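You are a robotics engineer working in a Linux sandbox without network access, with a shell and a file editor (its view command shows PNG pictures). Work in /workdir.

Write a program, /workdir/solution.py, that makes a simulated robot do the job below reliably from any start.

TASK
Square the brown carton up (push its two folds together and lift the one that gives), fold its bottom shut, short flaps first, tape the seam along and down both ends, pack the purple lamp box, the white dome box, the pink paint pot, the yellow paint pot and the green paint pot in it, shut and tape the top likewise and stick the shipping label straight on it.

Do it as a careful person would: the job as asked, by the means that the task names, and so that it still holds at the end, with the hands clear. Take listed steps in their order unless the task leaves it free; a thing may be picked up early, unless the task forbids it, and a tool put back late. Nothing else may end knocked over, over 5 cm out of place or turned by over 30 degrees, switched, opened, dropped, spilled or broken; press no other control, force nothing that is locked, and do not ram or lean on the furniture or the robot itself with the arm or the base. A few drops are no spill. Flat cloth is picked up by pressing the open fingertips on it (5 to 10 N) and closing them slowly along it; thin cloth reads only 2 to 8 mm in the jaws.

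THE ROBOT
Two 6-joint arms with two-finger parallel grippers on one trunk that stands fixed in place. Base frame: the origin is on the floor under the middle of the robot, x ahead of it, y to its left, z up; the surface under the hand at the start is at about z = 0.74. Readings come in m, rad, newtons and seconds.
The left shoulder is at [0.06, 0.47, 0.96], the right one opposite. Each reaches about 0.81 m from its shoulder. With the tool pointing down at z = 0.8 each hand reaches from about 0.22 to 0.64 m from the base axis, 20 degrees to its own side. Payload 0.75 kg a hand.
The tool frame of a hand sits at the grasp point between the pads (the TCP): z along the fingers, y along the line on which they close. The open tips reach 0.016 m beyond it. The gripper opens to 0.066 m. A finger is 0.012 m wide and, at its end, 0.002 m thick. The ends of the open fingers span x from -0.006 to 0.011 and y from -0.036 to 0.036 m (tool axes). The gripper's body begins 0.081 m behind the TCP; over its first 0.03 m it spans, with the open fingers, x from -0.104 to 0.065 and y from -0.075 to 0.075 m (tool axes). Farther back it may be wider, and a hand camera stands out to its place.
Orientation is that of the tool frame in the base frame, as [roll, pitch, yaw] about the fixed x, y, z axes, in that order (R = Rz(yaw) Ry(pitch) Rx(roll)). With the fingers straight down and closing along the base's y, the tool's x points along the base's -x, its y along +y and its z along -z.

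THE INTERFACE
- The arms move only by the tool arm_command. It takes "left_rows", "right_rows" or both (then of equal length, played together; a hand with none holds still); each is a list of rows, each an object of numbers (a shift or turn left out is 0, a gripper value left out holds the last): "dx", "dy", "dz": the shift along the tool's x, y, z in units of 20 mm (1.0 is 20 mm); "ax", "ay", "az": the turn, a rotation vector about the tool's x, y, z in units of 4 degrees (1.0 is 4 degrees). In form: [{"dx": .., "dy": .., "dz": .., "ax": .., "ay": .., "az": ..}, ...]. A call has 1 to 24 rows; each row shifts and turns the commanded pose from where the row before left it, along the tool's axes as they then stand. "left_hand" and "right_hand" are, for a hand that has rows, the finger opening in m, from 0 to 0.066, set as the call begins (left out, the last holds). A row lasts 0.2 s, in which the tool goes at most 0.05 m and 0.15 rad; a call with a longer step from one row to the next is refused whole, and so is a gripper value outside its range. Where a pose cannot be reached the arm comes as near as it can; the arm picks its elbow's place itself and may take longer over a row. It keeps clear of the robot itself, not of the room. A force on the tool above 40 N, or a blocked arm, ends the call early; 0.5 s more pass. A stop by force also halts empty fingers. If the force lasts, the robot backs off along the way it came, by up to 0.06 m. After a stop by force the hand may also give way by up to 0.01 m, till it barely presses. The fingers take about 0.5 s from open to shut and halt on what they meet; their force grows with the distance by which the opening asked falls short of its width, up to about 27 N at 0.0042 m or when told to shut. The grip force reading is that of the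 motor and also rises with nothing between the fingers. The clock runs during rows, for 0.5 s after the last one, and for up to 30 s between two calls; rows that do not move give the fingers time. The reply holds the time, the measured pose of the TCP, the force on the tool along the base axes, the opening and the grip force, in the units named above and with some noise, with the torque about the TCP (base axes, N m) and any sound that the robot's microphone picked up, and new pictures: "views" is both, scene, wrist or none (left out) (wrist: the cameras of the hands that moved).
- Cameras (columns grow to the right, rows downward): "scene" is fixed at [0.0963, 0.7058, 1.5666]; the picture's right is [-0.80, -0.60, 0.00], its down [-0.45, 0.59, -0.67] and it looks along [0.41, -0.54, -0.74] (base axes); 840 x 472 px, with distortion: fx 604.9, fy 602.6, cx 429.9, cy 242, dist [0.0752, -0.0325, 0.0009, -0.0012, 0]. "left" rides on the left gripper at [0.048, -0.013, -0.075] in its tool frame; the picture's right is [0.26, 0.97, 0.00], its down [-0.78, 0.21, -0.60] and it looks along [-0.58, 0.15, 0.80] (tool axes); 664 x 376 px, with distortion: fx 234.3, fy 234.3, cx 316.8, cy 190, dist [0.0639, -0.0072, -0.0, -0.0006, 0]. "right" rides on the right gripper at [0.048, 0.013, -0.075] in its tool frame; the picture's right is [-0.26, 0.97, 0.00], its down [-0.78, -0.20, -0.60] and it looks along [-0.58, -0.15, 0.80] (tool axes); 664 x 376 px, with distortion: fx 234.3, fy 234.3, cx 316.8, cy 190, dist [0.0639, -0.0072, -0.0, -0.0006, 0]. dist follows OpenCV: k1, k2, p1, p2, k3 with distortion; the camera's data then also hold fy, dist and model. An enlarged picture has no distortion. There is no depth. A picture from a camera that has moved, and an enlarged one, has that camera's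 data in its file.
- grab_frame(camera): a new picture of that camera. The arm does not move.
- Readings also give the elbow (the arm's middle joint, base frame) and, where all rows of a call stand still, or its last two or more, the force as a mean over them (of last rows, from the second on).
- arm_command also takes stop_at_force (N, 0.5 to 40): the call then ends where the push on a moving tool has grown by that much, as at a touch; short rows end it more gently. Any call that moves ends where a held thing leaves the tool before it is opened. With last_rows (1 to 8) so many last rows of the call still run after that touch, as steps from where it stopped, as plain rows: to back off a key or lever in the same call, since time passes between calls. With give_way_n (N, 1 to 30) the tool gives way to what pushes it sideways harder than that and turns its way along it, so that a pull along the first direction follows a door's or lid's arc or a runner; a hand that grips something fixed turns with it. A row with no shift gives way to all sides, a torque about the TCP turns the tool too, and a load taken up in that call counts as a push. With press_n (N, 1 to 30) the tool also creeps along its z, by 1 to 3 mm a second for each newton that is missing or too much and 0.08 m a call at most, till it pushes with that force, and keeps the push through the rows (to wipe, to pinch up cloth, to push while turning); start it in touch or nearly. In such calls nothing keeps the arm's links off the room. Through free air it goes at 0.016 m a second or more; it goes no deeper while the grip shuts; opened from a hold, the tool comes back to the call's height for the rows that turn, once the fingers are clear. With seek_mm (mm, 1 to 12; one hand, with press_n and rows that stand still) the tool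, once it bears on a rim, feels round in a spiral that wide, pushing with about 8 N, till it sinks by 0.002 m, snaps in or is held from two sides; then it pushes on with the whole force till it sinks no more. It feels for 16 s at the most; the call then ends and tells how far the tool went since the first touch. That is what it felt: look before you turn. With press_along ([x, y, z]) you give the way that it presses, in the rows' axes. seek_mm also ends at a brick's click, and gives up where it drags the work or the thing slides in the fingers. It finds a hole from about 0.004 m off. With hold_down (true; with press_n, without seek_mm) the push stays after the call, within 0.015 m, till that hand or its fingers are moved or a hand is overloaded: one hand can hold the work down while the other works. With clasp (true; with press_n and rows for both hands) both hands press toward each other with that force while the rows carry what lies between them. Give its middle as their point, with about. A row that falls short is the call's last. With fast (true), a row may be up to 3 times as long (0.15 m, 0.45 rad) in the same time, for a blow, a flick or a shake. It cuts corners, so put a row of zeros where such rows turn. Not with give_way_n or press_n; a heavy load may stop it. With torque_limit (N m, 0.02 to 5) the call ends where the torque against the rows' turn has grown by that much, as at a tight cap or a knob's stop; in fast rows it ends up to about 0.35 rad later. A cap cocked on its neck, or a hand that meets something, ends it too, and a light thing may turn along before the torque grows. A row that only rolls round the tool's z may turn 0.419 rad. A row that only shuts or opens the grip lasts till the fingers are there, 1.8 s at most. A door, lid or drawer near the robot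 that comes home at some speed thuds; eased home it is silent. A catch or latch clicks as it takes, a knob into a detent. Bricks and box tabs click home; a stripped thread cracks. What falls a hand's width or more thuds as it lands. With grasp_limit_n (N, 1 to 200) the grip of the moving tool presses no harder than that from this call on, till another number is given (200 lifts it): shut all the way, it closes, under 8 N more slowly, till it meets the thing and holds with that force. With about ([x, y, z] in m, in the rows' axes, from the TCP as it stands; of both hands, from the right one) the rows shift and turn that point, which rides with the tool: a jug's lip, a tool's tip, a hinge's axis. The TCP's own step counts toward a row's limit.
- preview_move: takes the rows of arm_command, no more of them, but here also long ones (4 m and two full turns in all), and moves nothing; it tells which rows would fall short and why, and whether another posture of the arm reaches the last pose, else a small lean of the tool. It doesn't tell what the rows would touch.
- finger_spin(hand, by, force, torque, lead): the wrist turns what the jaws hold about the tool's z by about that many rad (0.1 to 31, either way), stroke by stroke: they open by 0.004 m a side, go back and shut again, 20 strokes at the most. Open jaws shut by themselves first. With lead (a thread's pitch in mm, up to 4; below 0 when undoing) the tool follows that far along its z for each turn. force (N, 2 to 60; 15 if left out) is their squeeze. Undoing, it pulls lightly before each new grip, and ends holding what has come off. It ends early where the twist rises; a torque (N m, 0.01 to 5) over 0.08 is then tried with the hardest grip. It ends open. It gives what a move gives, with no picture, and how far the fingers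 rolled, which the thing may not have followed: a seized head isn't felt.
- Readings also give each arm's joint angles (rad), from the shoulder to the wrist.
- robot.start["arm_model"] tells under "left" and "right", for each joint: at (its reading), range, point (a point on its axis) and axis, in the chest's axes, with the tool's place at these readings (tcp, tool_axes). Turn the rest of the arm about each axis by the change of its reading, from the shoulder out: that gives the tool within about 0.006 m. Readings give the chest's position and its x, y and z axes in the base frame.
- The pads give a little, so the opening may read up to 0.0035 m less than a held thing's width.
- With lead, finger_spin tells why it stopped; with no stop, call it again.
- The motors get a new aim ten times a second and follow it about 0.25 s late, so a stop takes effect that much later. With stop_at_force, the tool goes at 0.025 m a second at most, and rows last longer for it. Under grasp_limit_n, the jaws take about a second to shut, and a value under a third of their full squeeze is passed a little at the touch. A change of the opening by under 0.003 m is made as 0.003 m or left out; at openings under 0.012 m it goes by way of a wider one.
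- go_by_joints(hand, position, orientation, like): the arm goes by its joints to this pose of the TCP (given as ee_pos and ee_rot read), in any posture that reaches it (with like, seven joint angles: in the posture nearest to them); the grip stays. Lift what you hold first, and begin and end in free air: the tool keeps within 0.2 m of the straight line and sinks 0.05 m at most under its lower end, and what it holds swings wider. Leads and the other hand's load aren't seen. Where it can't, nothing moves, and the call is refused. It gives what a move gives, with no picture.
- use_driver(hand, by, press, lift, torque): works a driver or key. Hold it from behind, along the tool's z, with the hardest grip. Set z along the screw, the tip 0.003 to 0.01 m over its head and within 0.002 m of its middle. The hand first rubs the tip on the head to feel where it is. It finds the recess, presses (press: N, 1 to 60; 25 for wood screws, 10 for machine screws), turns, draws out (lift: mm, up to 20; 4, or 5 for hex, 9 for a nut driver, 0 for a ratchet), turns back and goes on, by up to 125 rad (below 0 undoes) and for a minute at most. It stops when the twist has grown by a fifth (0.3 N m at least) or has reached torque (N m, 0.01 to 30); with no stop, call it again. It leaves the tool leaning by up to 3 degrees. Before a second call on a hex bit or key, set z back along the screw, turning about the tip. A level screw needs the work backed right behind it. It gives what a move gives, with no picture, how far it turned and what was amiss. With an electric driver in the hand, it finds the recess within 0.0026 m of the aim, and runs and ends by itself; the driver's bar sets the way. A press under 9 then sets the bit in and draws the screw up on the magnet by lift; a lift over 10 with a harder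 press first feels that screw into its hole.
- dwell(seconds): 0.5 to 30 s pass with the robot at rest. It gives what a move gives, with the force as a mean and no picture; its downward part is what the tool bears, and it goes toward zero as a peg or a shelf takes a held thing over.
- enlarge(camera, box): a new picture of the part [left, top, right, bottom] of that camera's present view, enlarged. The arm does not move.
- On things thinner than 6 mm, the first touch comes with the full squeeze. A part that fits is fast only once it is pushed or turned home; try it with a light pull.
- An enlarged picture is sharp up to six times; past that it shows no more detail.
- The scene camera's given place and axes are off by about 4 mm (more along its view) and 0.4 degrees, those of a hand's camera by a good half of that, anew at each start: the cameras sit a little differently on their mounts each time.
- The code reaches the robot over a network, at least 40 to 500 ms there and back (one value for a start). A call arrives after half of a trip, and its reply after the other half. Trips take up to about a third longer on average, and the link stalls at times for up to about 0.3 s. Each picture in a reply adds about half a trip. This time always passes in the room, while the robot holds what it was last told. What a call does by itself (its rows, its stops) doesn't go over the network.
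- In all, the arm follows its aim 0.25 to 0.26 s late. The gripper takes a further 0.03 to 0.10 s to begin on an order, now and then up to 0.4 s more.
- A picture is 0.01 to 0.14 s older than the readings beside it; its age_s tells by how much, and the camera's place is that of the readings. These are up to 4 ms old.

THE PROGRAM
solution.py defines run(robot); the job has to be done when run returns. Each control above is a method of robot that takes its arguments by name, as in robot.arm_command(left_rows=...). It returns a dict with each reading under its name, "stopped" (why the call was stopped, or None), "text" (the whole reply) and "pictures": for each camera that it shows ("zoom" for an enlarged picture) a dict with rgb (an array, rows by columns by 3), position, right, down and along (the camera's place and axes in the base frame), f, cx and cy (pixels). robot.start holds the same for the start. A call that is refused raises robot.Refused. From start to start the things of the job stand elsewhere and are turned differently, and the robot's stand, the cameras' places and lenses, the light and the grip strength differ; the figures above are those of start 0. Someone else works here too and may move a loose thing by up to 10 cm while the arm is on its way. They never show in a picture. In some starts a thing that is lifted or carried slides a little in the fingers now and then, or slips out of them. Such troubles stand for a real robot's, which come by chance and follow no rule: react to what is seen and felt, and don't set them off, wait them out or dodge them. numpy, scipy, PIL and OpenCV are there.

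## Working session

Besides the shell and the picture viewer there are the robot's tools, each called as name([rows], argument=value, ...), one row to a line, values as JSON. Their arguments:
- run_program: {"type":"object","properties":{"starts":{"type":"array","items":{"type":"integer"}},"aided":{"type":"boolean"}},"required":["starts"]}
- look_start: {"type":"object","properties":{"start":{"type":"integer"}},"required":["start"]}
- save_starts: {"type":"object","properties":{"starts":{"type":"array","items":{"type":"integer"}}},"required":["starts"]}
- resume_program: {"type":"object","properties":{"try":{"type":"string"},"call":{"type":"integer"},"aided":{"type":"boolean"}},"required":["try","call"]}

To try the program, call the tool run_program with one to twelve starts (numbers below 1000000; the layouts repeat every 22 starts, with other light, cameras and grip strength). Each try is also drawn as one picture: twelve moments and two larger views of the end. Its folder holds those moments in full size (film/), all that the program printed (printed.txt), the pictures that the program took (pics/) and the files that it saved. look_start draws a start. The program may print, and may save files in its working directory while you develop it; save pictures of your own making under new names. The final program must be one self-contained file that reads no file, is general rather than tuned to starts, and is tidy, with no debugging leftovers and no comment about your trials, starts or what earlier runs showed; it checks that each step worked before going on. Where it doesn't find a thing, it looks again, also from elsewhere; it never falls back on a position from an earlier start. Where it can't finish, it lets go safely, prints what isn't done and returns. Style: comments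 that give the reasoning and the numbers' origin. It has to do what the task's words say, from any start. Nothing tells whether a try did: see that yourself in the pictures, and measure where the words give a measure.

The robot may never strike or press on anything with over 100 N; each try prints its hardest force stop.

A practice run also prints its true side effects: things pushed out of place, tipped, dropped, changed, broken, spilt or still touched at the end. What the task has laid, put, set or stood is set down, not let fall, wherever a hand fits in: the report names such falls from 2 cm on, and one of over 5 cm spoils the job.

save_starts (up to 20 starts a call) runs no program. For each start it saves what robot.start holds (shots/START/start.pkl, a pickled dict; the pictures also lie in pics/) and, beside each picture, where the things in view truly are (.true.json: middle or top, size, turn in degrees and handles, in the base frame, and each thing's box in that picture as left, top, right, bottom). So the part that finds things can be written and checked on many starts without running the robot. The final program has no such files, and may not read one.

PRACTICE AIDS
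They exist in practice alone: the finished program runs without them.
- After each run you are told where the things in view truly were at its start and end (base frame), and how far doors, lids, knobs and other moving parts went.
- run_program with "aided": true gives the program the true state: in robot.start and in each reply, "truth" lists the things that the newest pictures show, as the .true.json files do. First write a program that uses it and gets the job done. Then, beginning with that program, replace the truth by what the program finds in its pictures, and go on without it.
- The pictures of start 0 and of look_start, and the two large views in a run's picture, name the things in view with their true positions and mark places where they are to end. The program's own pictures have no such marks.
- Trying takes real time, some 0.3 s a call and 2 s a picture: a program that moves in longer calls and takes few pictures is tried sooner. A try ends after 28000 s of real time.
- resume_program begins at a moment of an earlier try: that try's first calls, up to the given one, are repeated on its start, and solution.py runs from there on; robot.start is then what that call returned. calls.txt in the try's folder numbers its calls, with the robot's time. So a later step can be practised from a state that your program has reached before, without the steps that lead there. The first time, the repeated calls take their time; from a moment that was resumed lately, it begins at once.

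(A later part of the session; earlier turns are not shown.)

```bash
cd /workdir && cat src/g_cell.py src/h_carry.py
```

```text
# ------------------------------------------------------------ the work cell

ITEMS = ("lamp", "dome", "pink", "yellow", "green")

GUN = [block((-153, -22), (-29, -6), (-22, 18)), block((-17, 91), (-28, 46), (-29, 29)),
       block((0, 74), (-45, 63), (-29, 29)), block((-40, 95), (-47, 20), (-29, -25)),
       block((80, 122), (-56, 20), (-29, 27)), block((116, 152), (-66, -27), (-29, 27))]
ROLLER, ROLLER_RADIUS = vec(0.140, -0.054, 0), 0.012
PARTS = {name: [Slab(Pose(), np.array(size) / 2000)] for name, size in SIZES.items()}
PARTS["gun"] = GUN
PARTS["feeder"] = [block((-60, 60), (-33, 85), (-75, -1))]       # in the frame of its label
PARTS["notice"] = [block((0, 100), (-215, 215), (0, 300), Pose(R=turn(Y, 15)))]
PARTS.update({pot: [Slab(Pose(R=turn(Z, a)), (0.023, 0.0095, 0.02)) for a in (0, 45, 90, 135)] for pot in ("pink", "yellow", "green")})


def placed(pose, slabs):
    return [Slab(pose * slab.pose, slab.half, slab.name) for slab in slabs]


def leanings(most=60, step=10, spin=15):
    """Tool axes that lean up to `most` degrees any way from straight down, at any roll."""
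    a, b, roll = grid(np.arange(-most, most + 1, step), np.arange(-most, most + 1, step), np.arange(0, 360, spin))
    near = np.hypot(a, b) <= most
    return from_rotvec(np.radians(np.c_[a, b, 0 * a][near])) @ turn(Z, roll[near]) @ DOWN


def tip_at(point, R):
    return Pose(point - R @ TIP, R)


def touching(point, push, R, opening=0.0):
    """The tool's pose when the foremost corner of its fingertips just touches a face."""
    corner = 0.0055 * np.abs(R[..., 0] @ push) + (opening / 2 + 0.002) * np.abs(R[..., 1] @ push)
    return tip_at(point - corner[..., None] * push, R)


def lookouts(hand):
    """Postures from which a hand's camera sees its side of the table."""
    side = vec(1, -SENSE[hand], 1)
    return [postures(hand, viewing(hand, p * side, target * side, roll))[0]
            for p, target, roll in (((0.36, 0.36, 1.0), (0.5, 0.38, TABLE), 0), ((0.42, 0.3, 1.02), (0.47, 0.5, TABLE), -70))]


# The fingers hold only with their ends, and barely bear the gun's weight on its lever. So they take the handle
# as near the roll as its flat sides go; leaning them back further would straighten the wrist while taping.
GUN_PINCH = vec(-0.0295, -0.017, -0.007)
GUN_GRIP = tip_at(GUN_PINCH, turn(Y, -8) @ DOWN @ turn(Z, 180))


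class Cell(Rig):
    """The robot with what it knows of the things round it."""

    def __init__(self, robot):
        super().__init__(robot)
        self.blank()

    def blank(self):
        self.things = {}
        self.packed = {}              # the things in and on the carton, in the frame of its deck
        self.carton = None
        self.room = list(ROOM)
        self.gun_held = GUN_GRIP.inv()
        self.gun_home = None
        self.fallen = set()           # things that have slipped out of a hand
        self.taken = None             # the pose of the thing last picked up, and the postures above and on it

    def contents(self):
        return [slab for name, pose in self.packed.items() for slab in placed(self.carton.deck * pose, PARTS[name])]

    def obstacles(self, hand, without=(), other_arm=True):
        slabs = self.room + self.contents() + [slab for name, pose in self.things.items() if name not in without
                             for slab in placed(pose, PARTS[name])]
        if self.carton and "carton" not in without:
            slabs = slabs + [slab for slab in self.carton.slabs() if slab.name not in without]
        if other_arm:
            other = self.left if hand == "right" else self.right
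            slabs = slabs + self.sweep(other.hand, other.q, max(other.width, 0.02), other.load)
        return slabs

    @staticmethod
    def sweep(hand, q, opening, load=()):
        """The boxes that an arm fills at these postures."""
        shape = Shape.arm(hand, q, opening, load)
        return [Slab(Pose(p, R), half) for ps, Rs in zip(shape.p, shape.R) for p, R, half in zip(ps, Rs, shape.half)]

    def gaps(self, hand, slabs, opening, load=None, tips=0):
        """A function that tells how near an arm comes to these boxes, or to itself, at postures."""
        fixed, load = Shape.of(slabs), self.arms[hand].load if load is None else load

        def least(q):
            shape = Shape.arm(hand, q, opening, load, tips)
            return np.minimum(shape.gaps(fixed, 0.04), self_gaps(shape))
        return least

    def go(self, hand, q, opening=None, speed=0.2, spin=38, without=()):
        """Take an arm to a posture by a clear way."""
        arm = self.arms[hand]
        arm.trim = np.zeros(6)
        gaps = self.gaps(hand, self.obstacles(hand, without), max(self.opening(hand), opening or 0))
        for tries_left in (2, 1, 0):
            try:
                return self.travel(hand, route(arm, q, gaps, plain=tries_left == 2), speed=speed, spin=spin, widths={hand: opening})
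            except NoWay:
                log("REFUSED", hand, arm.q, q)
                if not tries_left:
                    raise

    def resting(self, hand):
        """A raised posture in which the arm hides least of the table from the scene camera."""
        eye = self.scene.given.p
        table = np.stack(grid(np.arange(0.28, 0.66, 0.06), np.arange(-0.56, 0.57, 0.07), [TABLE]), -1)
        station = np.stack(grid(np.arange(0.24, 0.61, 0.06), np.arange(-0.18, 0.19, 0.06), [0.8, 1.0]), -1)

        def cost(q):
            slabs = self.sweep(hand, q, OPEN)
            hidden = np.any([slab.crossed(eye, np.r_[table, station], 0.01) for slab in slabs], axis=0)
            return hidden.sum() - 8 * q[0] - 5 * q[1] + 1000 * (min(slab.distance(eye[None])[0] for slab in slabs) < 0.12)
        return min((vec(waist, lean, 1.5 - lean, 0, 1.4, 0) for waist in np.arange(-1.4, 0.3, 0.2) for lean in (-0.3, -0.55, -0.8)), key=cost)

    def park(self, hand, opening=None):
        if np.abs(self.arms[hand].q - self.rests[hand]).max() > 0.2:
            self.go(hand, self.rests[hand], opening)

    def look_from(self, hand, q):
        return self.view(hand, self.move(**{hand: q}, speed=0.2, hold=1, views="wrist")["pictures"][hand])

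    def table_views(self):
        return [self.look("scene", block((220, 750), sorted((k * -40, k * 680)), (740, 800)).corners()) for k in (1, -1)]

    def survey(self):
        """Calibrate the arms on the flat carton and find everything on the table."""
        self.rests = {hand: self.resting(hand) for hand in HANDS}
        for hand in HANDS:
            self.jump(hand, self.arms[hand].q - [0, 0.02, 0, 0, 0, 0])
        for _ in range(3):
            self.move(self.rests["left"], self.rests["right"], speed=0.2)
            whole = self.look("scene")
            place = find_flat_carton(whole)
            if place is None:
                self.rests = {hand: q - [0.3, 0, 0, 0, 0, 0] for hand, q in self.rests.items()}
                continue
            middle = vec(*place[:2], TABLE + 0.01)
            views = [self.look("scene", Slab(Pose(middle), (0.2, 0.27, 0)).corners())]
            sides = [whole] + self.table_views()
            for hand in HANDS:
                views += [self.look_from(hand, q) for q in calibration_postures(self.arms[hand], middle)]
                sides += [self.look_from(hand, q) for q in lookouts(hand)]
                self.move(**{hand: self.rests[hand]}, speed=0.2)
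            reads = {hand: arm.q - arm.offset for hand, arm in self.arms.items()}
            calibration = Calibration(self, views, place)
            shares = calibration.fit((45, 30, 18, 10, 5, 3))
            calibration.views = views = views + sides
            calibration.use(calibration.x)
            found = {name: find_thing(name, views[::-1]) for name in OUTLINES}
            for name in ("pink", "yellow", "green", "dome", "label"):
                if found[name]:
                    fits = [(view, *fit_thing(view, [likeness(view, name)], name, found[name].p)) for view in views
                            if view.inside(view.project(found[name].p), 10).all()]
                    top = Z * OUTLINES[name][0, 2]
                    calibration.tie(found[name].p[2] + top[2], [(view, pose.p + top) for view, fit, pose in fits if fit > 0.78])
            log("ties", [len(seen) for _, seen in calibration.sightings], calibration.disagreement().std(), np.round(shares, 2))
            calibration.fit((3, 3))
            log("ties", calibration.disagreement().std(), np.round(calibration.x * calibration.SPREAD, 4))
            self.carton = calibration.use(calibration.x)
            for hand, arm in self.arms.items():
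                arm.q = reads[hand] + arm.offset
            self.views = views
            # All views agree on the carton unless it was moved meanwhile.
            if shares.min() > 0.25:
                break
        else:
            raise Trouble("the flat carton was not found")
        self.things = {"notice": notice for notice in [find_notice(sides)] if notice}
        for name in OUTLINES:
            self.things[name] = find_thing(name, sides) or find_thing(name, views) or self.search(name)
        self.things["feeder"] = self.things["label"]
        self.bound_table()
        self.paint_out(whole)

    def paint_out(self, view):
        """Keep a view of the room without the flat carton, to know what else in it is brown."""
        outline = self.carton.middle(block((-220, 220), (0, 10), (-150, 150)).corners())
        view.rgb = cv2.fillConvexPoly(view.rgb.copy(), cv2.convexHull(view.project(outline).astype(np.int32)), (99, 99, 99))
        self.backdrop = view

    def bound_table(self):
        """The table reaches at least as far toward the robot as the things that stand on it."""
        feet = [slab for name in (*ITEMS, "feeder") for slab in placed(self.things[name], PARTS[name])]
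        self.edge = min([slab.corners()[:, 0].min() for slab in feet] + [slab.corners()[:, 0].min() + 0.015 for slab in self.carton.slabs()])

    def see_carton(self):
        """Measure the carton anew, with the angles of its long upper flaps once it stands."""
        view = self.look("scene", Slab(Pose(self.carton.middle.p), (0.26, 0.32, 0.14)).corners())
        arms = [slab for hand in HANDS for slab in self.sweep(hand, self.joints(hand), self.opening(hand), self.arms[hand].load)]
        things = [slab for name, pose in self.things.items() if name != "notice" for slab in placed(pose, PARTS[name])]
        silhouette = Silhouette(view, self.carton.middle.p, self.backdrop, arms + self.contents(), things)
        fits = [fit_carton(self.carton, silhouette)]
        # A good fit leaves 1 to 4 % in dispute.
        if silhouette.disagreement(fits[0]) > 0.055:
            fits += [fit_carton(guess, silhouette) for guess in seek_carton(self.carton, silhouette)]
        carton = min(fits, key=lambda fit: silhouette.disagreement(fit) + 0.02 * (fit is not fits[0]))
        if FLAT != carton.opened < 4.5:
            carton = fit_carton(Carton(carton.pose), silhouette)
        self.saw(view, silhouette, carton)
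        if silhouette.disagreement(carton) > 0.1:
            raise Trouble("the carton is not as it should be")
        self.carton = carton

    def confirm_carton(self):
        """Make sure, just before touching it, that the carton is still where the hands were sent."""
        expected = self.carton
        self.see_carton()
        distance, angle = expected.middle.gap(self.carton.middle)
        if distance > 0.008 or angle > 3:
            raise Trouble("the carton was moved")
        self.carton = expected

    def search(self, name, last=None):
        """Look for a thing from everywhere."""
        for hand in HANDS:
            self.park(hand)
        found = find_thing(name, self.table_views(), last)
        for hand in HANDS[::-1] if last and last.p[1] < 0 else HANDS:
            for q in lookouts(hand):
                if not found:
                    self.go(hand, q)
                    found = find_thing(name, [self.look(hand)], last)
            self.park(hand)
        if not found:
            raise Trouble(f"the {name} was not found")
        return found

    def see_thing(self, name, hand, in_jaws=False):
        """Measure a thing anew with the camera of the hand that is taking it. Returns its shift."""
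        last = self.things[name]
        seen = find_thing(name, [self.look(hand)], last)
        self.saw_thing(name, seen)
        if not seen and in_jaws:      # the fingers may hide it
            return Pose()
        self.things[name] = seen or self.search(name, last)
        distance, angle = last.gap(self.things[name])
        if not seen or distance > 0.01 or angle > 8:
            raise Trouble(f"the {name} was moved")
        return seen * last.inv()

    def look_round(self):
        """With the hands out of the way, see where the carton and the loose things are by now."""
        for hand in HANDS:
            self.park(hand)
        self.see_carton()
        views = self.table_views()
        for name in OUTLINES:
            if name in self.things:
                last = self.things[name]
                seen = find_thing(name, views, last)
                self.saw_round(name, seen)
                if seen and last.gap(seen)[0] > 0.012:
                    self.things[name] = seen
        self.things["feeder"] = self.things.get("label", self.things["feeder"])

    def settle(self, hand):
        """Take out what the joints still lack of their aim."""
        arm = self.arms[hand]
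        for _ in range(3):
            if self.at(hand).gap(arm.aim)[0] < 0.0015:
                break
            arm.trim = np.clip(arm.trim + 0.9 * (arm.q - self.joints(hand)), -0.03, 0.03)
            self.play({hand: [arm.q] * 2})

    def bears(self, hand):
        """The torque from outside on each joint, told by how far it is held off its aim."""
        return (self.joints(hand) - self.arms[hand].q) / GIVE


# ------------------------------------------------------- moving the goods

WORK_SPACE = [block((200, 640), (-220, 250), (740, 800))]
# For each of the goods its place on the carton's floor and where it comes down (mm, along and across
# the seam), and its turns. The short flaps swing in to 54 mm from the middle while they are creased.
SLOTS = {"lamp": ((-31, -30), (-27, -20), (90,)), "dome": ((25, -57), (30, -47), (0,)), "pink": ((21, -6), (28, 6), (0,)),
         "yellow": ((28, 42), (30, 53), (0,)), "green": ((-24, 58), (-29, 54), (0,))}
WIDTHS = {"gun": 0.023, **{name: SIZES[name][1] / 1000 for name in ITEMS}}
GRIP_DEPTH = 0.013                # the fingertips go this far below a thing's top; higher up the fingers are thick


class Carrying(Cell):

    def plan_carry(self, name, goals, price, aside, leans):
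        """The best hand, opening and grip to move a thing to one of these poses, and the tracks at both ends."""
        width, height = np.array(SIZES[name][1:]) / 1000
        spins = Pose(R=turn(Z, np.arange(0, 360, SYMMETRY[name])))
        which, spin = grid(np.arange(len(goals.p)), np.arange(len(spins.p)))
        picks, places, found = self.things[name] * spins, goals[which] * spins[spin], []
        for hand in HANDS:
            arm, others = self.arms[hand], self.obstacles(hand, [name], other_arm=False)
            fingers, body = (self.gaps(hand, others, width + 0.006, tips=tips) for tips in (0, len(FINGER)))
            for lean, play in zip(*grid(leans, [0.02, 0.01])):
                grip, opening = tip_at(Z * (height / 2 - GRIP_DEPTH), turn(Y, lean) @ DOWN), min(width + play, OPEN)
                take, put, empty = picks * grip, places * grip, self.gaps(hand, others, opening, tips=1)
                try:
                    _, pick, one = best_track(arm, stack([take.shifted(Z * 0.06), take]), lambda q, k: crowding(empty(q), 0.001, 0.012))
                    _, place, two = best_track(arm, stack([put.shifted(aside + Z * up) for up in (self.headroom(), 0.04, 0)] + [put]),
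                                               lambda q, k: crowding(fingers(q), -0.005, 0.004) / 3 + crowding(body(q), 0.002, 0.016),
                                               np.resize(price, len(goals.p))[which], near=pick[1])
                    found.append((one + two + (lean / 30) ** 2 - 200 * play, hand, opening, grip, pick, place))
                    log("  carry", name, hand, lean, round(one, 2), round(two, 2))
                except Trouble:
                    pass
        if not found:
            raise Trouble(f"neither hand can move the {name}")
        return min(found, key=lambda f: f[0])[1:]

    def headroom(self):
        return 0.14 if self.carton.stands else 0.06

    def has(self, hand, name):
        """Whether the jaws stand at this thing's width. The pads give by up to 3.5 mm."""
        return -0.006 < self.opening(hand) - WIDTHS[name] < 0.004

    def holds(self, hand, name):
        if not self.has(hand, name):
            raise Trouble(f"the {name} is not in the {hand} hand as it should be")

    def pick_up(self, hand, name, opening, grip, track):
        arm = self.arms[hand]
        self.go(hand, track[0], opening)
        take = self.see_thing(name, hand) * forward(hand, track[1])
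        self.move(**{hand: take}, speed=0.08)
        self.settle(hand)
        self.grip(hand, 0.0)
        self.held(hand, name, "gripped")
        self.holds(hand, name)
        self.see_thing(name, hand, in_jaws=True)
        self.taken = self.things.pop(name), arm.solve(take.shifted(Z * 0.06)), arm.q
        arm.carried, arm.load, arm.weight = name, placed(grip.inv(), PARTS[name]), (0.6, TIP)
        self.move(**{hand: take.shifted(Z * 0.06)}, speed=0.1)
        self.held(hand, name, "lifted")
        self.holds(hand, name)

    def set_down(self, hand, place, above, on, aside=np.zeros(3)):
        """Bring what the hand carries to its place; it comes down `aside` of that, and slides into it."""
        arm, goal = self.arms[hand], forward(hand, on)
        name = arm.carried
        self.go(hand, above)
        self.held(hand, name, "over")
        self.holds(hand, name)
        self.move(**{hand: goal.shifted(aside + Z * 0.045)}, speed=0.1)
        self.settle(hand)
        self.move(**{hand: [goal.shifted(aside + Z * 0.007), goal.shifted(Z * 0.004), goal]}, speed=0.04)
        self.held(hand, name, "placed")
        self.holds(hand, name)
        self.things[name] = place
        arm.unload()
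        self.grip(hand, WIDTHS[name] + 0.007)
        self.move(**{hand: [goal.shifted(Z * 0.05), forward(hand, above)]}, speed=0.1)

    def carry(self, name, goals, price=0.0, aside=np.zeros(3), leans=range(-40, 41, 10)):
        """Move a thing to the best of these poses. Tells which hand did it."""
        hand, opening, grip, pick, place = self.plan_carry(name, goals, price, aside, leans)
        self.park(OTHER[hand])
        self.pick_up(hand, name, opening, grip, pick)
        self.set_down(hand, forward(hand, place[-1]) * grip.inv(), place[0], place[-1], aside)
        return hand

    def clear(self, space):
        """Set aside those of the goods that stand in this space."""
        space = Shape.of([slab for slab in space if slab.corners()[:, 2].min() < TABLE + 0.06])

        def room(name, poses, others):
            parts = Shape.of(PARTS[name])
            return Shape(poses[:, None](parts.p), poses.R[:, None] @ parts.R, parts.half).gaps(others, 0.06)
        for name in sorted(set(ITEMS) - set(self.packed), key=lambda name: -abs(self.things[name].p[1])):
            here = self.things[name]
            if room(name, here[None], space)[0] > 0.012:
                continue
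            x, y, yaw = grid(np.arange(self.edge + 0.03, 0.62, 0.015), np.arange(0.2, 0.56, 0.015) * np.sign(here.p[1]),
                             np.arange(0, SYMMETRY[name], 30))
            spots = Pose(np.c_[x, y, 0 * x + here.p[2]], turn(Z, yaw))
            half = np.abs(spots.R[:, 0]) @ SIZES[name] / 2000
            price = (crowding(room(name, spots, space), 0.015, 0.03) + 4 * np.linalg.norm(spots.p - here.p, axis=1)
                     + crowding(room(name, spots, Shape.of(self.obstacles("left", (name, "carton"), other_arm=False)[1:])), 0.015, 0.055) / 3
                     + np.where(x - half > self.edge, 0, np.inf))
            best = np.argsort(price)[:6]
            log("clear", name, here.p, spots.p[best[0]], price[best[0]])
            self.carry(name, spots[best], price[best], leans=(-20, 0, 20))

    def pack(self, name):
        (x, y), way_down, yaws = SLOTS[name]
        deck, yaws = self.carton.deck, np.array(yaws)
        goals = deck * Pose((x / 1000, y / 1000, 2 * BOARD - 2 * DECK + SIZES[name][2] / 2000), turn(Z, yaws))
        hand = self.carry(name, goals, ((yaws - yaws.mean()) / 10) ** 2, deck.R @ vec(*np.subtract(way_down, (x, y)), 0) / 1000)
        seen = find_thing(name, [self.look(hand)], self.things[name])
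        self.saw_thing(name, seen)
        self.packed[name] = deck.inv() * (seen or self.things[name])
        del self.things[name]
```

```bash
cd /workdir && cat src/j_turn.py src/k_flaps.py src/p_job.py
```

```text
# ------------------------------------------------------- turning the carton

class Turning(Squaring):

    def station(self, end):
        """The carton as it stands to be worked on, that end up: slantwise, which keeps both wrists off their stops."""
        y, yaw = (-0.03, 132) if end < 0 else (0.0, 140)
        return upright_carton(max(0.39, self.edge + 0.1), y, np.radians(yaw), end)

    def press_on(self, hand, face, places, opening, force, clear_of, height, carton, loose=False):
        """Press a hand on the best of these places of a level face; if open, it straddles the face's x axis."""
        arm = self.arms[hand]
        lean, roll = grid(np.arange(-50, 51, 10), [0, 180])
        R = face.R @ (turn(Y, lean) @ DOWN @ turn(Z, roll) if opening else leanings(40, 10, 30))
        place, which = grid(np.arange(len(places)), np.arange(len(R)))
        poses = touching(face(np.array(places)[place]), -Z, R[which], opening)
        to_carton = self.gaps(hand, carton.slabs(), opening, tips=3)
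        to_rest = self.gaps(hand, self.obstacles(hand, ["carton"], other_arm=False) + clear_of, opening)
        i, (above, on), cost = best_track(arm, stack([poses.shifted(Z * height), poses]),
                                          lambda q, k: crowding(to_rest(q)) + crowding(to_carton(q), 0, 0.004),
                                          4 * (1 + poses.R[:, 2, 2]) + 0.2 * place)
        log("hold", cost, places[place[i]], face.R.T @ poses.R[i][:, 2], on)
        self.go(hand, above, opening)
        if loose:
            self.confirm_carton()
        self.move(**{hand: forward(hand, on)}, speed=0.05)
        self.move(**{hand: arm.pressing(on, -Z * force)}, speed=0.03, hold=1)
        self.carton = carton
        log("pressed", hand, np.round((self.at(hand).p - forward(hand, on).p) * 1000, 1))
        if abs(self.at(hand).p[2] - forward(hand, on).p[2]) > 0.015:
            raise Trouble(f"the {hand} hand did not come to rest on the carton")

    def hold_down(self, hand, places, opening, force, clear_of, height, loose=True):
        """Hold the upper flaps shut."""
        shut = self.carton.folded({(wall, self.carton.end_up): 90 for wall in WALLS})
        self.press_on(hand, self.carton.deck, places, opening, force, clear_of, height, shut, loose)

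    def let_go(self, hand):
        """Lift a hand straight off what it presses on."""
        self.move(**{hand: self.at(hand).shifted(Z * 0.03)}, speed=0.05)

    @staticmethod
    def turning_way(carton, goal, haste, count=13):
        """Poses of the carton's middle as it is turned over its long axis and swung to the goal."""
        a, b = carton.middle, goal.middle
        swing = np.degrees(np.arctan2(np.cross(a.R[:, 0], b.R[:, 0])[2], a.R[:, 0] @ b.R[:, 0]))
        pitch = np.degrees(rotvec(a.R.T @ turn(Z, -swing) @ b.R)[0])
        corners = a.inv()(np.concatenate([slab.corners() for slab in carton.slabs()]))
        # An open tube shears shut if its long axis dips by a few degrees; the other way it stays square.
        raised = 0 if carton.shut else 8
        way = []
        for t in np.linspace(0, 1, count):
            R = turn(Z, swing * t ** haste) @ a.R @ turn(X, pitch * t)
            R = turn(np.cross(R[:, 0], Z), raised * np.sin(np.pi * t)) @ R
            p = a.p + (b.p - a.p) * t
            way.append(Pose((p[0], p[1], TABLE + 0.02 - (corners @ R[2]).min()), R))
        return [a] + way + [b]

    def plan_turn(self, hand, carton, flap, grips, ready, price, goal, opening, pushed=()):
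        """The cost and a hand's track, by the best of these grips on a flap, to turn the carton to the goal."""
        held, off = (carton.middle.inv() * carton.flap(*flap)[0] * poses for poses in (grips, ready))
        room = self.obstacles(hand, ["carton"], other_arm=False)
        on_way = self.gaps(hand, room, opening)
        before, after = (self.gaps(hand, room + [s for s in c.slabs() if s.name not in (flap, *pushed)], opening)
                         for c in (carton, goal))
        found = [(np.inf, None)]
        for haste in (1, 0.5, 2):
            way = self.turning_way(carton, goal, haste)
            sweep = Shape.of(*[placed(pose * carton.middle.inv(), carton.slabs()) for pose in way])
            gap = sweep.gaps(Shape.of(room[1:])).min()
            steps = [carton.middle * off] + [pose * held for pose in way] + [goal.middle * off]
            gaps = [before] * 2 + [on_way] * (len(steps) - 4) + [after] * 2
            try:
                i, track, cost = best_track(self.arms[hand], stack(steps), lambda q, k: crowding(gaps[k](q)), price + crowding(gap))
                found.append((cost, track))
                log("  turn", hand, flap, round(cost, 2), haste, grips[i].p, grips[i].R[:, 2])
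            except Trouble:
                pass
        return min(found, key=lambda f: f[0])

    def pinches(self, hand):
        """The 4 mm board reads about 2.4 mm in the jaws."""
        if not 0.001 < self.opening(hand) < 0.012:
            raise Trouble(f"the {hand} hand has no hold of the flap")

    def turn_carton(self, hand, track, goal):
        """Carry the pinched carton along a track and set it down."""
        arm, poses = self.arms[hand], [forward(hand, q) for q in track]
        self.note("pinched")
        self.pinches(hand)
        arm.weight = (1.5, poses[1].inv()(self.carton.middle.p))
        self.move(**{hand: poses[2:-2]}, speed=0.1, spin=25)
        self.note("turned")
        log("pinch", self.opening(hand))
        arm.weight = (0.0, TIP)
        self.pinches(hand)
        self.move(**{hand: poses[-2].shifted(-0.001 * Z)}, speed=0.04)
        self.note("down")
        self.carton = goal

    def plan_stand(self, carton, end):
        """The best way to pinch the lying carton's upper flap and stand it at the station, that end up."""
        wall, goal = max(LONG_WALLS, key=lambda name: carton.wall(name)[0].p[2]), self.station(end)
        along, slant, roll = grid([-0.03, -0.015, 0, 0.015, 0.03], np.arange(-60, 61, 10), [0, 180])
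        grips = tip_at(np.outer(along, X) + Z * (FLAP - 0.028), turn(Y, slant) @ DOWN @ turn(Z, roll))
        price = 20 * np.abs(along) + (slant / 60) ** 2
        return min([(*self.plan_turn(hand, carton, (wall, end), grips, grips.shifted(Z * 0.05), price, goal, 0.04), hand, goal) for hand in HANDS],
                   key=lambda f: f[0])

    def stand_up(self, end):
        if self.carton.stands and self.carton.end_up == end:
            return
        if self.carton.opened < 85 and not self.carton.shut:
            self.square()
        cost, track, hand, goal = self.plan_stand(self.carton, end)
        log("stand", hand, cost)
        if track is None:
            raise Trouble("there is no room to stand the carton up")
        self.go(hand, track[0], 0.04)
        self.confirm_carton()
        self.move(**{hand: forward(hand, track[1])}, speed=0.08)
        self.grip(hand, 0.0)
        self.turn_carton(hand, track, goal)
        self.grip(hand, 0.04)
        self.move(**{hand: forward(hand, track[-1])}, speed=0.1)

    def plan_lay(self):
        """The best way to pinch a long flap of the upturned carton by its side edge and lay the carton on its side."""
        carton, found = self.carton, []
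        depth, radius, slant, roll = grid([0.018, 0.024], [0.04, 0.048, 0.056], np.arange(15, 36, 4), [0, 180])
        for hand in HANDS:
            beside = max(SHORT_WALLS, key=lambda name: -SENSE[hand] * carton.wall(name)[0].p[1])
            for wall in LONG_WALLS:
                flap, half = carton.folded({(wall, 1): 0}).flap(wall, 1)
                side = np.sign(flap.inv()(carton.wall(beside)[0].p)[0])
                grips = tip_at(np.c_[side * (half - depth), 0 * depth, radius], turn(Y, -side * (90 - slant)) @ turn(Z, roll))
                lying = axes_zy(flap.R[:, 1] * [-1, -1, 0], -Z) @ flap.R.T @ carton.pose.R
                for x, swing in zip(*grid(carton.middle.p[0] + vec(0.03, 0.08), [-40, -20, 0, 20, 40])):
                    middle = Pose((x, -0.01, TABLE + WIDE / 2 + BOARD), turn(Z, swing) @ lying)
                    goal = Carton(middle * carton.middle.inv() * carton.pose, carton.opened, carton.flaps)
                    cost, track = self.plan_turn(hand, carton, (wall, 1), grips, grips * Pose(-Z * 0.048),
                                                 3 - 40 * depth - 30 * radius, goal, 0.026, [(beside, 1)])
                    if track is not None:
                        found.append((cost + self.plan_stand(goal, 1)[0], track, hand, goal))
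                        log("lay", hand, wall, x, swing, round(cost, 2), round(found[-1][0], 2))
        if not found:
            raise Trouble("there is no room to lay the carton down")
        return min(found, key=lambda f: f[0])

    def lay_down(self):
        if not self.carton.stands:
            return
        cost, track, hand, goal = self.plan_lay()
        log("lay down", hand, cost)
        other = OTHER[hand]
        self.go(hand, track[0], 0.026)
        self.hold_down(other, [(x, 0, 0) for x in (0, -0.03, 0.03)], 0.0, 20, self.sweep(hand, track[:2], 0.026), 0.04)
        self.move(**{hand: forward(hand, track[1])}, speed=0.04)
        self.note("in")
        self.grip(hand, 0.0)
        self.let_go(other)
        self.park(other)
        self.turn_carton(hand, track, goal)
        # The short flap wedges the inner finger, which would drag the carton along as it draws out.
        wall = max((goal.wall(name)[0] for name in LONG_WALLS), key=lambda frame: frame.p[2])
        face = wall * Pose(-Y * BOARD / 2, turn(X, 90))
        self.press_on(other, face, [(x, 0, 0) for x in (0, -0.04, 0.04)], 0.0, 12, self.sweep(hand, track[-2:], 0.026), 0.04, goal)
        self.grip(hand, 0.012)
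        self.move(**{hand: forward(hand, track[-1])}, speed=0.06)
        self.let_go(other)


# ---------------------------------------------------------------- the flaps

class Folding(Turning):

    def flap_track(self, hand, wall, opposite, angles, radius):
        """Joint angles with which the shut fingers push a flap through these angles."""
        end, sense, stages = self.carton.end_up, np.sign(angles[-1] - angles[0]), []
        inward = self.carton.wall(wall)[0].R[:, 1]
        other_half = Slab(Pose(self.carton.deck.p + inward * 0.2 + Z * 0.1, axes_zy(Z, inward)), (0.15, 0.2, 0.25))
        room, to_other = self.obstacles(hand, ["carton"], other_arm=False), self.gaps(hand, [other_half], 0)
        entry = [(angles[0], 0.03, 0.015)] if sense > 0 else [(angles[0], 0.018, 0.05), (angles[0], 0.018, 0)]
        for angle, off, up in entry + [(angle, 0, 0) for angle in angles]:
            carton = self.carton.folded({(wall, end): angle, (opposite, end): angle})
            frame, _ = carton.flap(wall, end)
            # Where the tips cannot get at the flap's face, the fingers' flank may push its edge.
            flank = angle < -10 if sense > 0 else angle > -40
            push, R = sense * frame.R[:, 1], carton.deck.R @ leanings()
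            R = R[R[..., 2] @ push > (-0.3 if flank else 0.35)]
            own = [slab for slab in carton.slabs() if slab.name in ((wall, end), (wall, 0))]
            to_own = self.gaps(hand, own, 0, tips=2)
            to_rest = self.gaps(hand, room + [slab for slab in carton.slabs() if slab.name not in ((wall, end), (wall, 0))], 0)
            least = (0.004 if up else -0.002) if off else -0.016 if flank else -0.0025
            stages.append((touching(frame((0, -sense * (BOARD / 2 + off), radius + up)), push, R), 0.5 * (1 - R[..., 2] @ push),
                           lambda q, a=to_own, b=to_rest, least=least:
                           crowding(a(q), least, max(least, -0.003) + 0.006) / 4 + crowding(b(q), 0.003)
                           + crowding(to_other(q), 0.008, 0.016)))
        track, cost = best_chain(self.arms[hand], stages)
        log("flap", hand, wall, round(cost, 2), [np.round(self.carton.deck.R.T @ forward(hand, q).R[:, 2], 1).tolist() for q in track])
        return track

    def push_flaps(self, walls, angles, radius, rest, force):
        """Fold two facing flaps together, so that their pushes cancel, and let their creases set."""
        end, sense = self.carton.end_up, np.sign(angles[-1] - angles[0])
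        walls = dict(zip(HANDS, sorted(walls, key=lambda name: -self.carton.wall(name)[0].p[1])))
        tracks = {hand: self.flap_track(hand, walls[hand], walls[OTHER[hand]], angles, radius) for hand in HANDS}
        for hand in HANDS:
            self.go(hand, tracks[hand][0], 0.0)
        self.confirm_carton()
        poses = {hand: [forward(hand, q) for q in track] for hand, track in tracks.items()}
        self.move(poses["left"][1:], poses["right"][1:], speed=0.06, spin=25)
        # The creases hold the soft arms back, so these lean on harder till the tips are there.
        pushes = {hand: sense * self.carton.folded({(wall, end): angles[-1]}).flap(wall, end)[0].R[:, 1] for hand, wall in walls.items()}
        forces = dict.fromkeys(HANDS, 0.0)
        for _ in range(4):
            lags = {hand: (poses[hand][-1](TIP) - self.at(hand)(TIP)) @ pushes[hand] for hand in HANDS}
            log("lags", np.round([lag * 1000 for lag in lags.values()], 1), np.round(list(forces.values()), 1))
            if max(lags.values()) < 0.002 or max(forces.values()) >= force:
                break
            forces = {hand: np.clip(forces[hand] + lags[hand] * 600, 0, force) for hand in HANDS}
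            self.move(*(self.arms[hand].pressing(tracks[hand][-1], forces[hand] * pushes[hand]) for hand in HANDS), speed=0.03, hold=1)
        self.note("pushed")
        self.call("dwell", seconds=15)
        # The hands go back the same way until the flaps have left them, and then up.
        back = [i - len(angles) for i, angle in enumerate(angles) if sense * (angle - rest) > -30][::-1][1:]
        self.move(*([poses[hand][i] for i in back] + [poses[hand][back[-1]].shifted(Z * 0.04)] for hand in HANDS), speed=0.06, spin=25)
        self.carton = self.carton.folded({(wall, end): rest for wall in walls.values()})
        if max(lags.values()) > 0.015:
            raise Trouble("a flap does not give")

    def long_flaps(self):
        return [self.carton.flaps[wall, self.carton.end_up] for wall in LONG_WALLS]

    def splay(self):
        """Bend the long flaps outward, since a hand does not fit between them."""
        if max(self.long_flaps()) > -30:
            self.push_flaps(LONG_WALLS, (0, -20, -40, -60, -78), 0.062, -44, 0)

    def fold_short_flaps(self):
        self.push_flaps(SHORT_WALLS, (-5, 20, 45, 70, 90, 110, 125, 140, 150), 0.05, 90, 14)

    def fold_long_flaps(self):
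        splayed = min(self.long_flaps())
        self.push_flaps(LONG_WALLS, (*np.arange(splayed - 5, -14, 15), -5, 20, 45, 70, 97), 0.06, 53, 0)


# ------------------------------------------------------------------ the job

TRIES = 5


class Job(Labelling):

    def withdraw(self):
        """Let go of everything safely and bring the hands clear."""
        for hand in HANDS:
            arm = self.arms[hand]
            if arm.carried and not self.has(hand, arm.carried):
                # It has slipped out, and is to be looked for below the hand.
                self.fallen.add(arm.carried)
                self.things[arm.carried] = self.taken[0].shifted((arm.aim.p - forward(hand, self.taken[2]).p) * [1, 1, 0])
                arm.unload()
            if np.abs(arm.q - self.rests[hand]).max() > 0.2 and not arm.carried:
                arm.unload()
                self.grip(hand, min(self.opening(hand) + 0.012, OPEN))
                self.back_off(hand)
        for hand in HANDS:
            if self.arms[hand].carried:
                self.back_off(hand)
                self.park(OTHER[hand])
                if self.arms[hand].carried == "gun":
                    self.put_gun_back()
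                else:
                    self.set_down(hand, *self.taken)

    def back_off(self, hand):
        """Draw a hand back along its fingers or upward, whichever has more room."""
        arm, here = self.arms[hand], self.at(hand)
        outward = np.array([unit(Z * up - here.R[:, 2] * (1 - up)) for up in ((1,) if arm.carried else (0, 0.3, 0.6, 1))])
        gaps = self.gaps(hand, self.obstacles(hand), self.opening(hand))
        try:
            track = best_track(arm, stack([here.shifted(outward * way) for way in (0.02, 0.06)]),
                               lambda q, k: 4 - 100 * gaps(q), near=50 * arm.q)[1]
            self.move(**{hand: forward(hand, track[-1])}, speed=0.06)
        except Trouble:
            pass

    def attempt(self, step, *arguments):
        """Do a step from a fresh look at the table; if it goes wrong, let go and begin it again."""
        for tries_left in range(TRIES)[::-1]:
            try:
                self.look_round()
                self.save(f"{step.__name__}{''.join(map(str, arguments))}_{self.carton.end_up * self.carton.stands}_{TRIES - 1 - tries_left}")
                if step != self.square:
                    self.clear(WORK_SPACE)
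                return step(*arguments)
            except Trouble as trouble:
                print(f"Trouble: {trouble}.")
                self.trouble(trouble)
                self.withdraw()
                if not tries_left:
                    raise

    def steps(self):
        """What is to be done, in order: its words, its method and that method's arguments."""
        def shutting(end):
            return [(f"fold the short {end} flaps", self.fold_short_flaps), (f"fold the long {end} flaps", self.fold_long_flaps),
                    (f"tape the {end}", self.tape)]
        return [("square the carton", self.square), ("stand it bottom up", self.stand_up, -1), *shutting("bottom"),
                ("lay it on its side", self.lay_down), ("stand it upright", self.stand_up, 1), ("spread its long flaps", self.splay),
                *[(f"pack the {name} {'box' if name in ('lamp', 'dome') else 'pot'}", self.pack, name) for name in ITEMS],
                *shutting("top"), ("stick the label on", self.label)]


def run(robot):
    job = Job(robot)
    steps = job.steps()
    try:
        job.survey()
        while steps:
            job.attempt(*steps[0][1:])
            steps.pop(0)
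        print("The carton is packed, taped and labelled.")
    except Trouble as trouble:
        print(f"Stopped, as {trouble}. Not done: {', '.join(step[0] for step in steps)}.")
        for hand in HANDS:
            with suppress(Trouble):
                job.park(hand)
```

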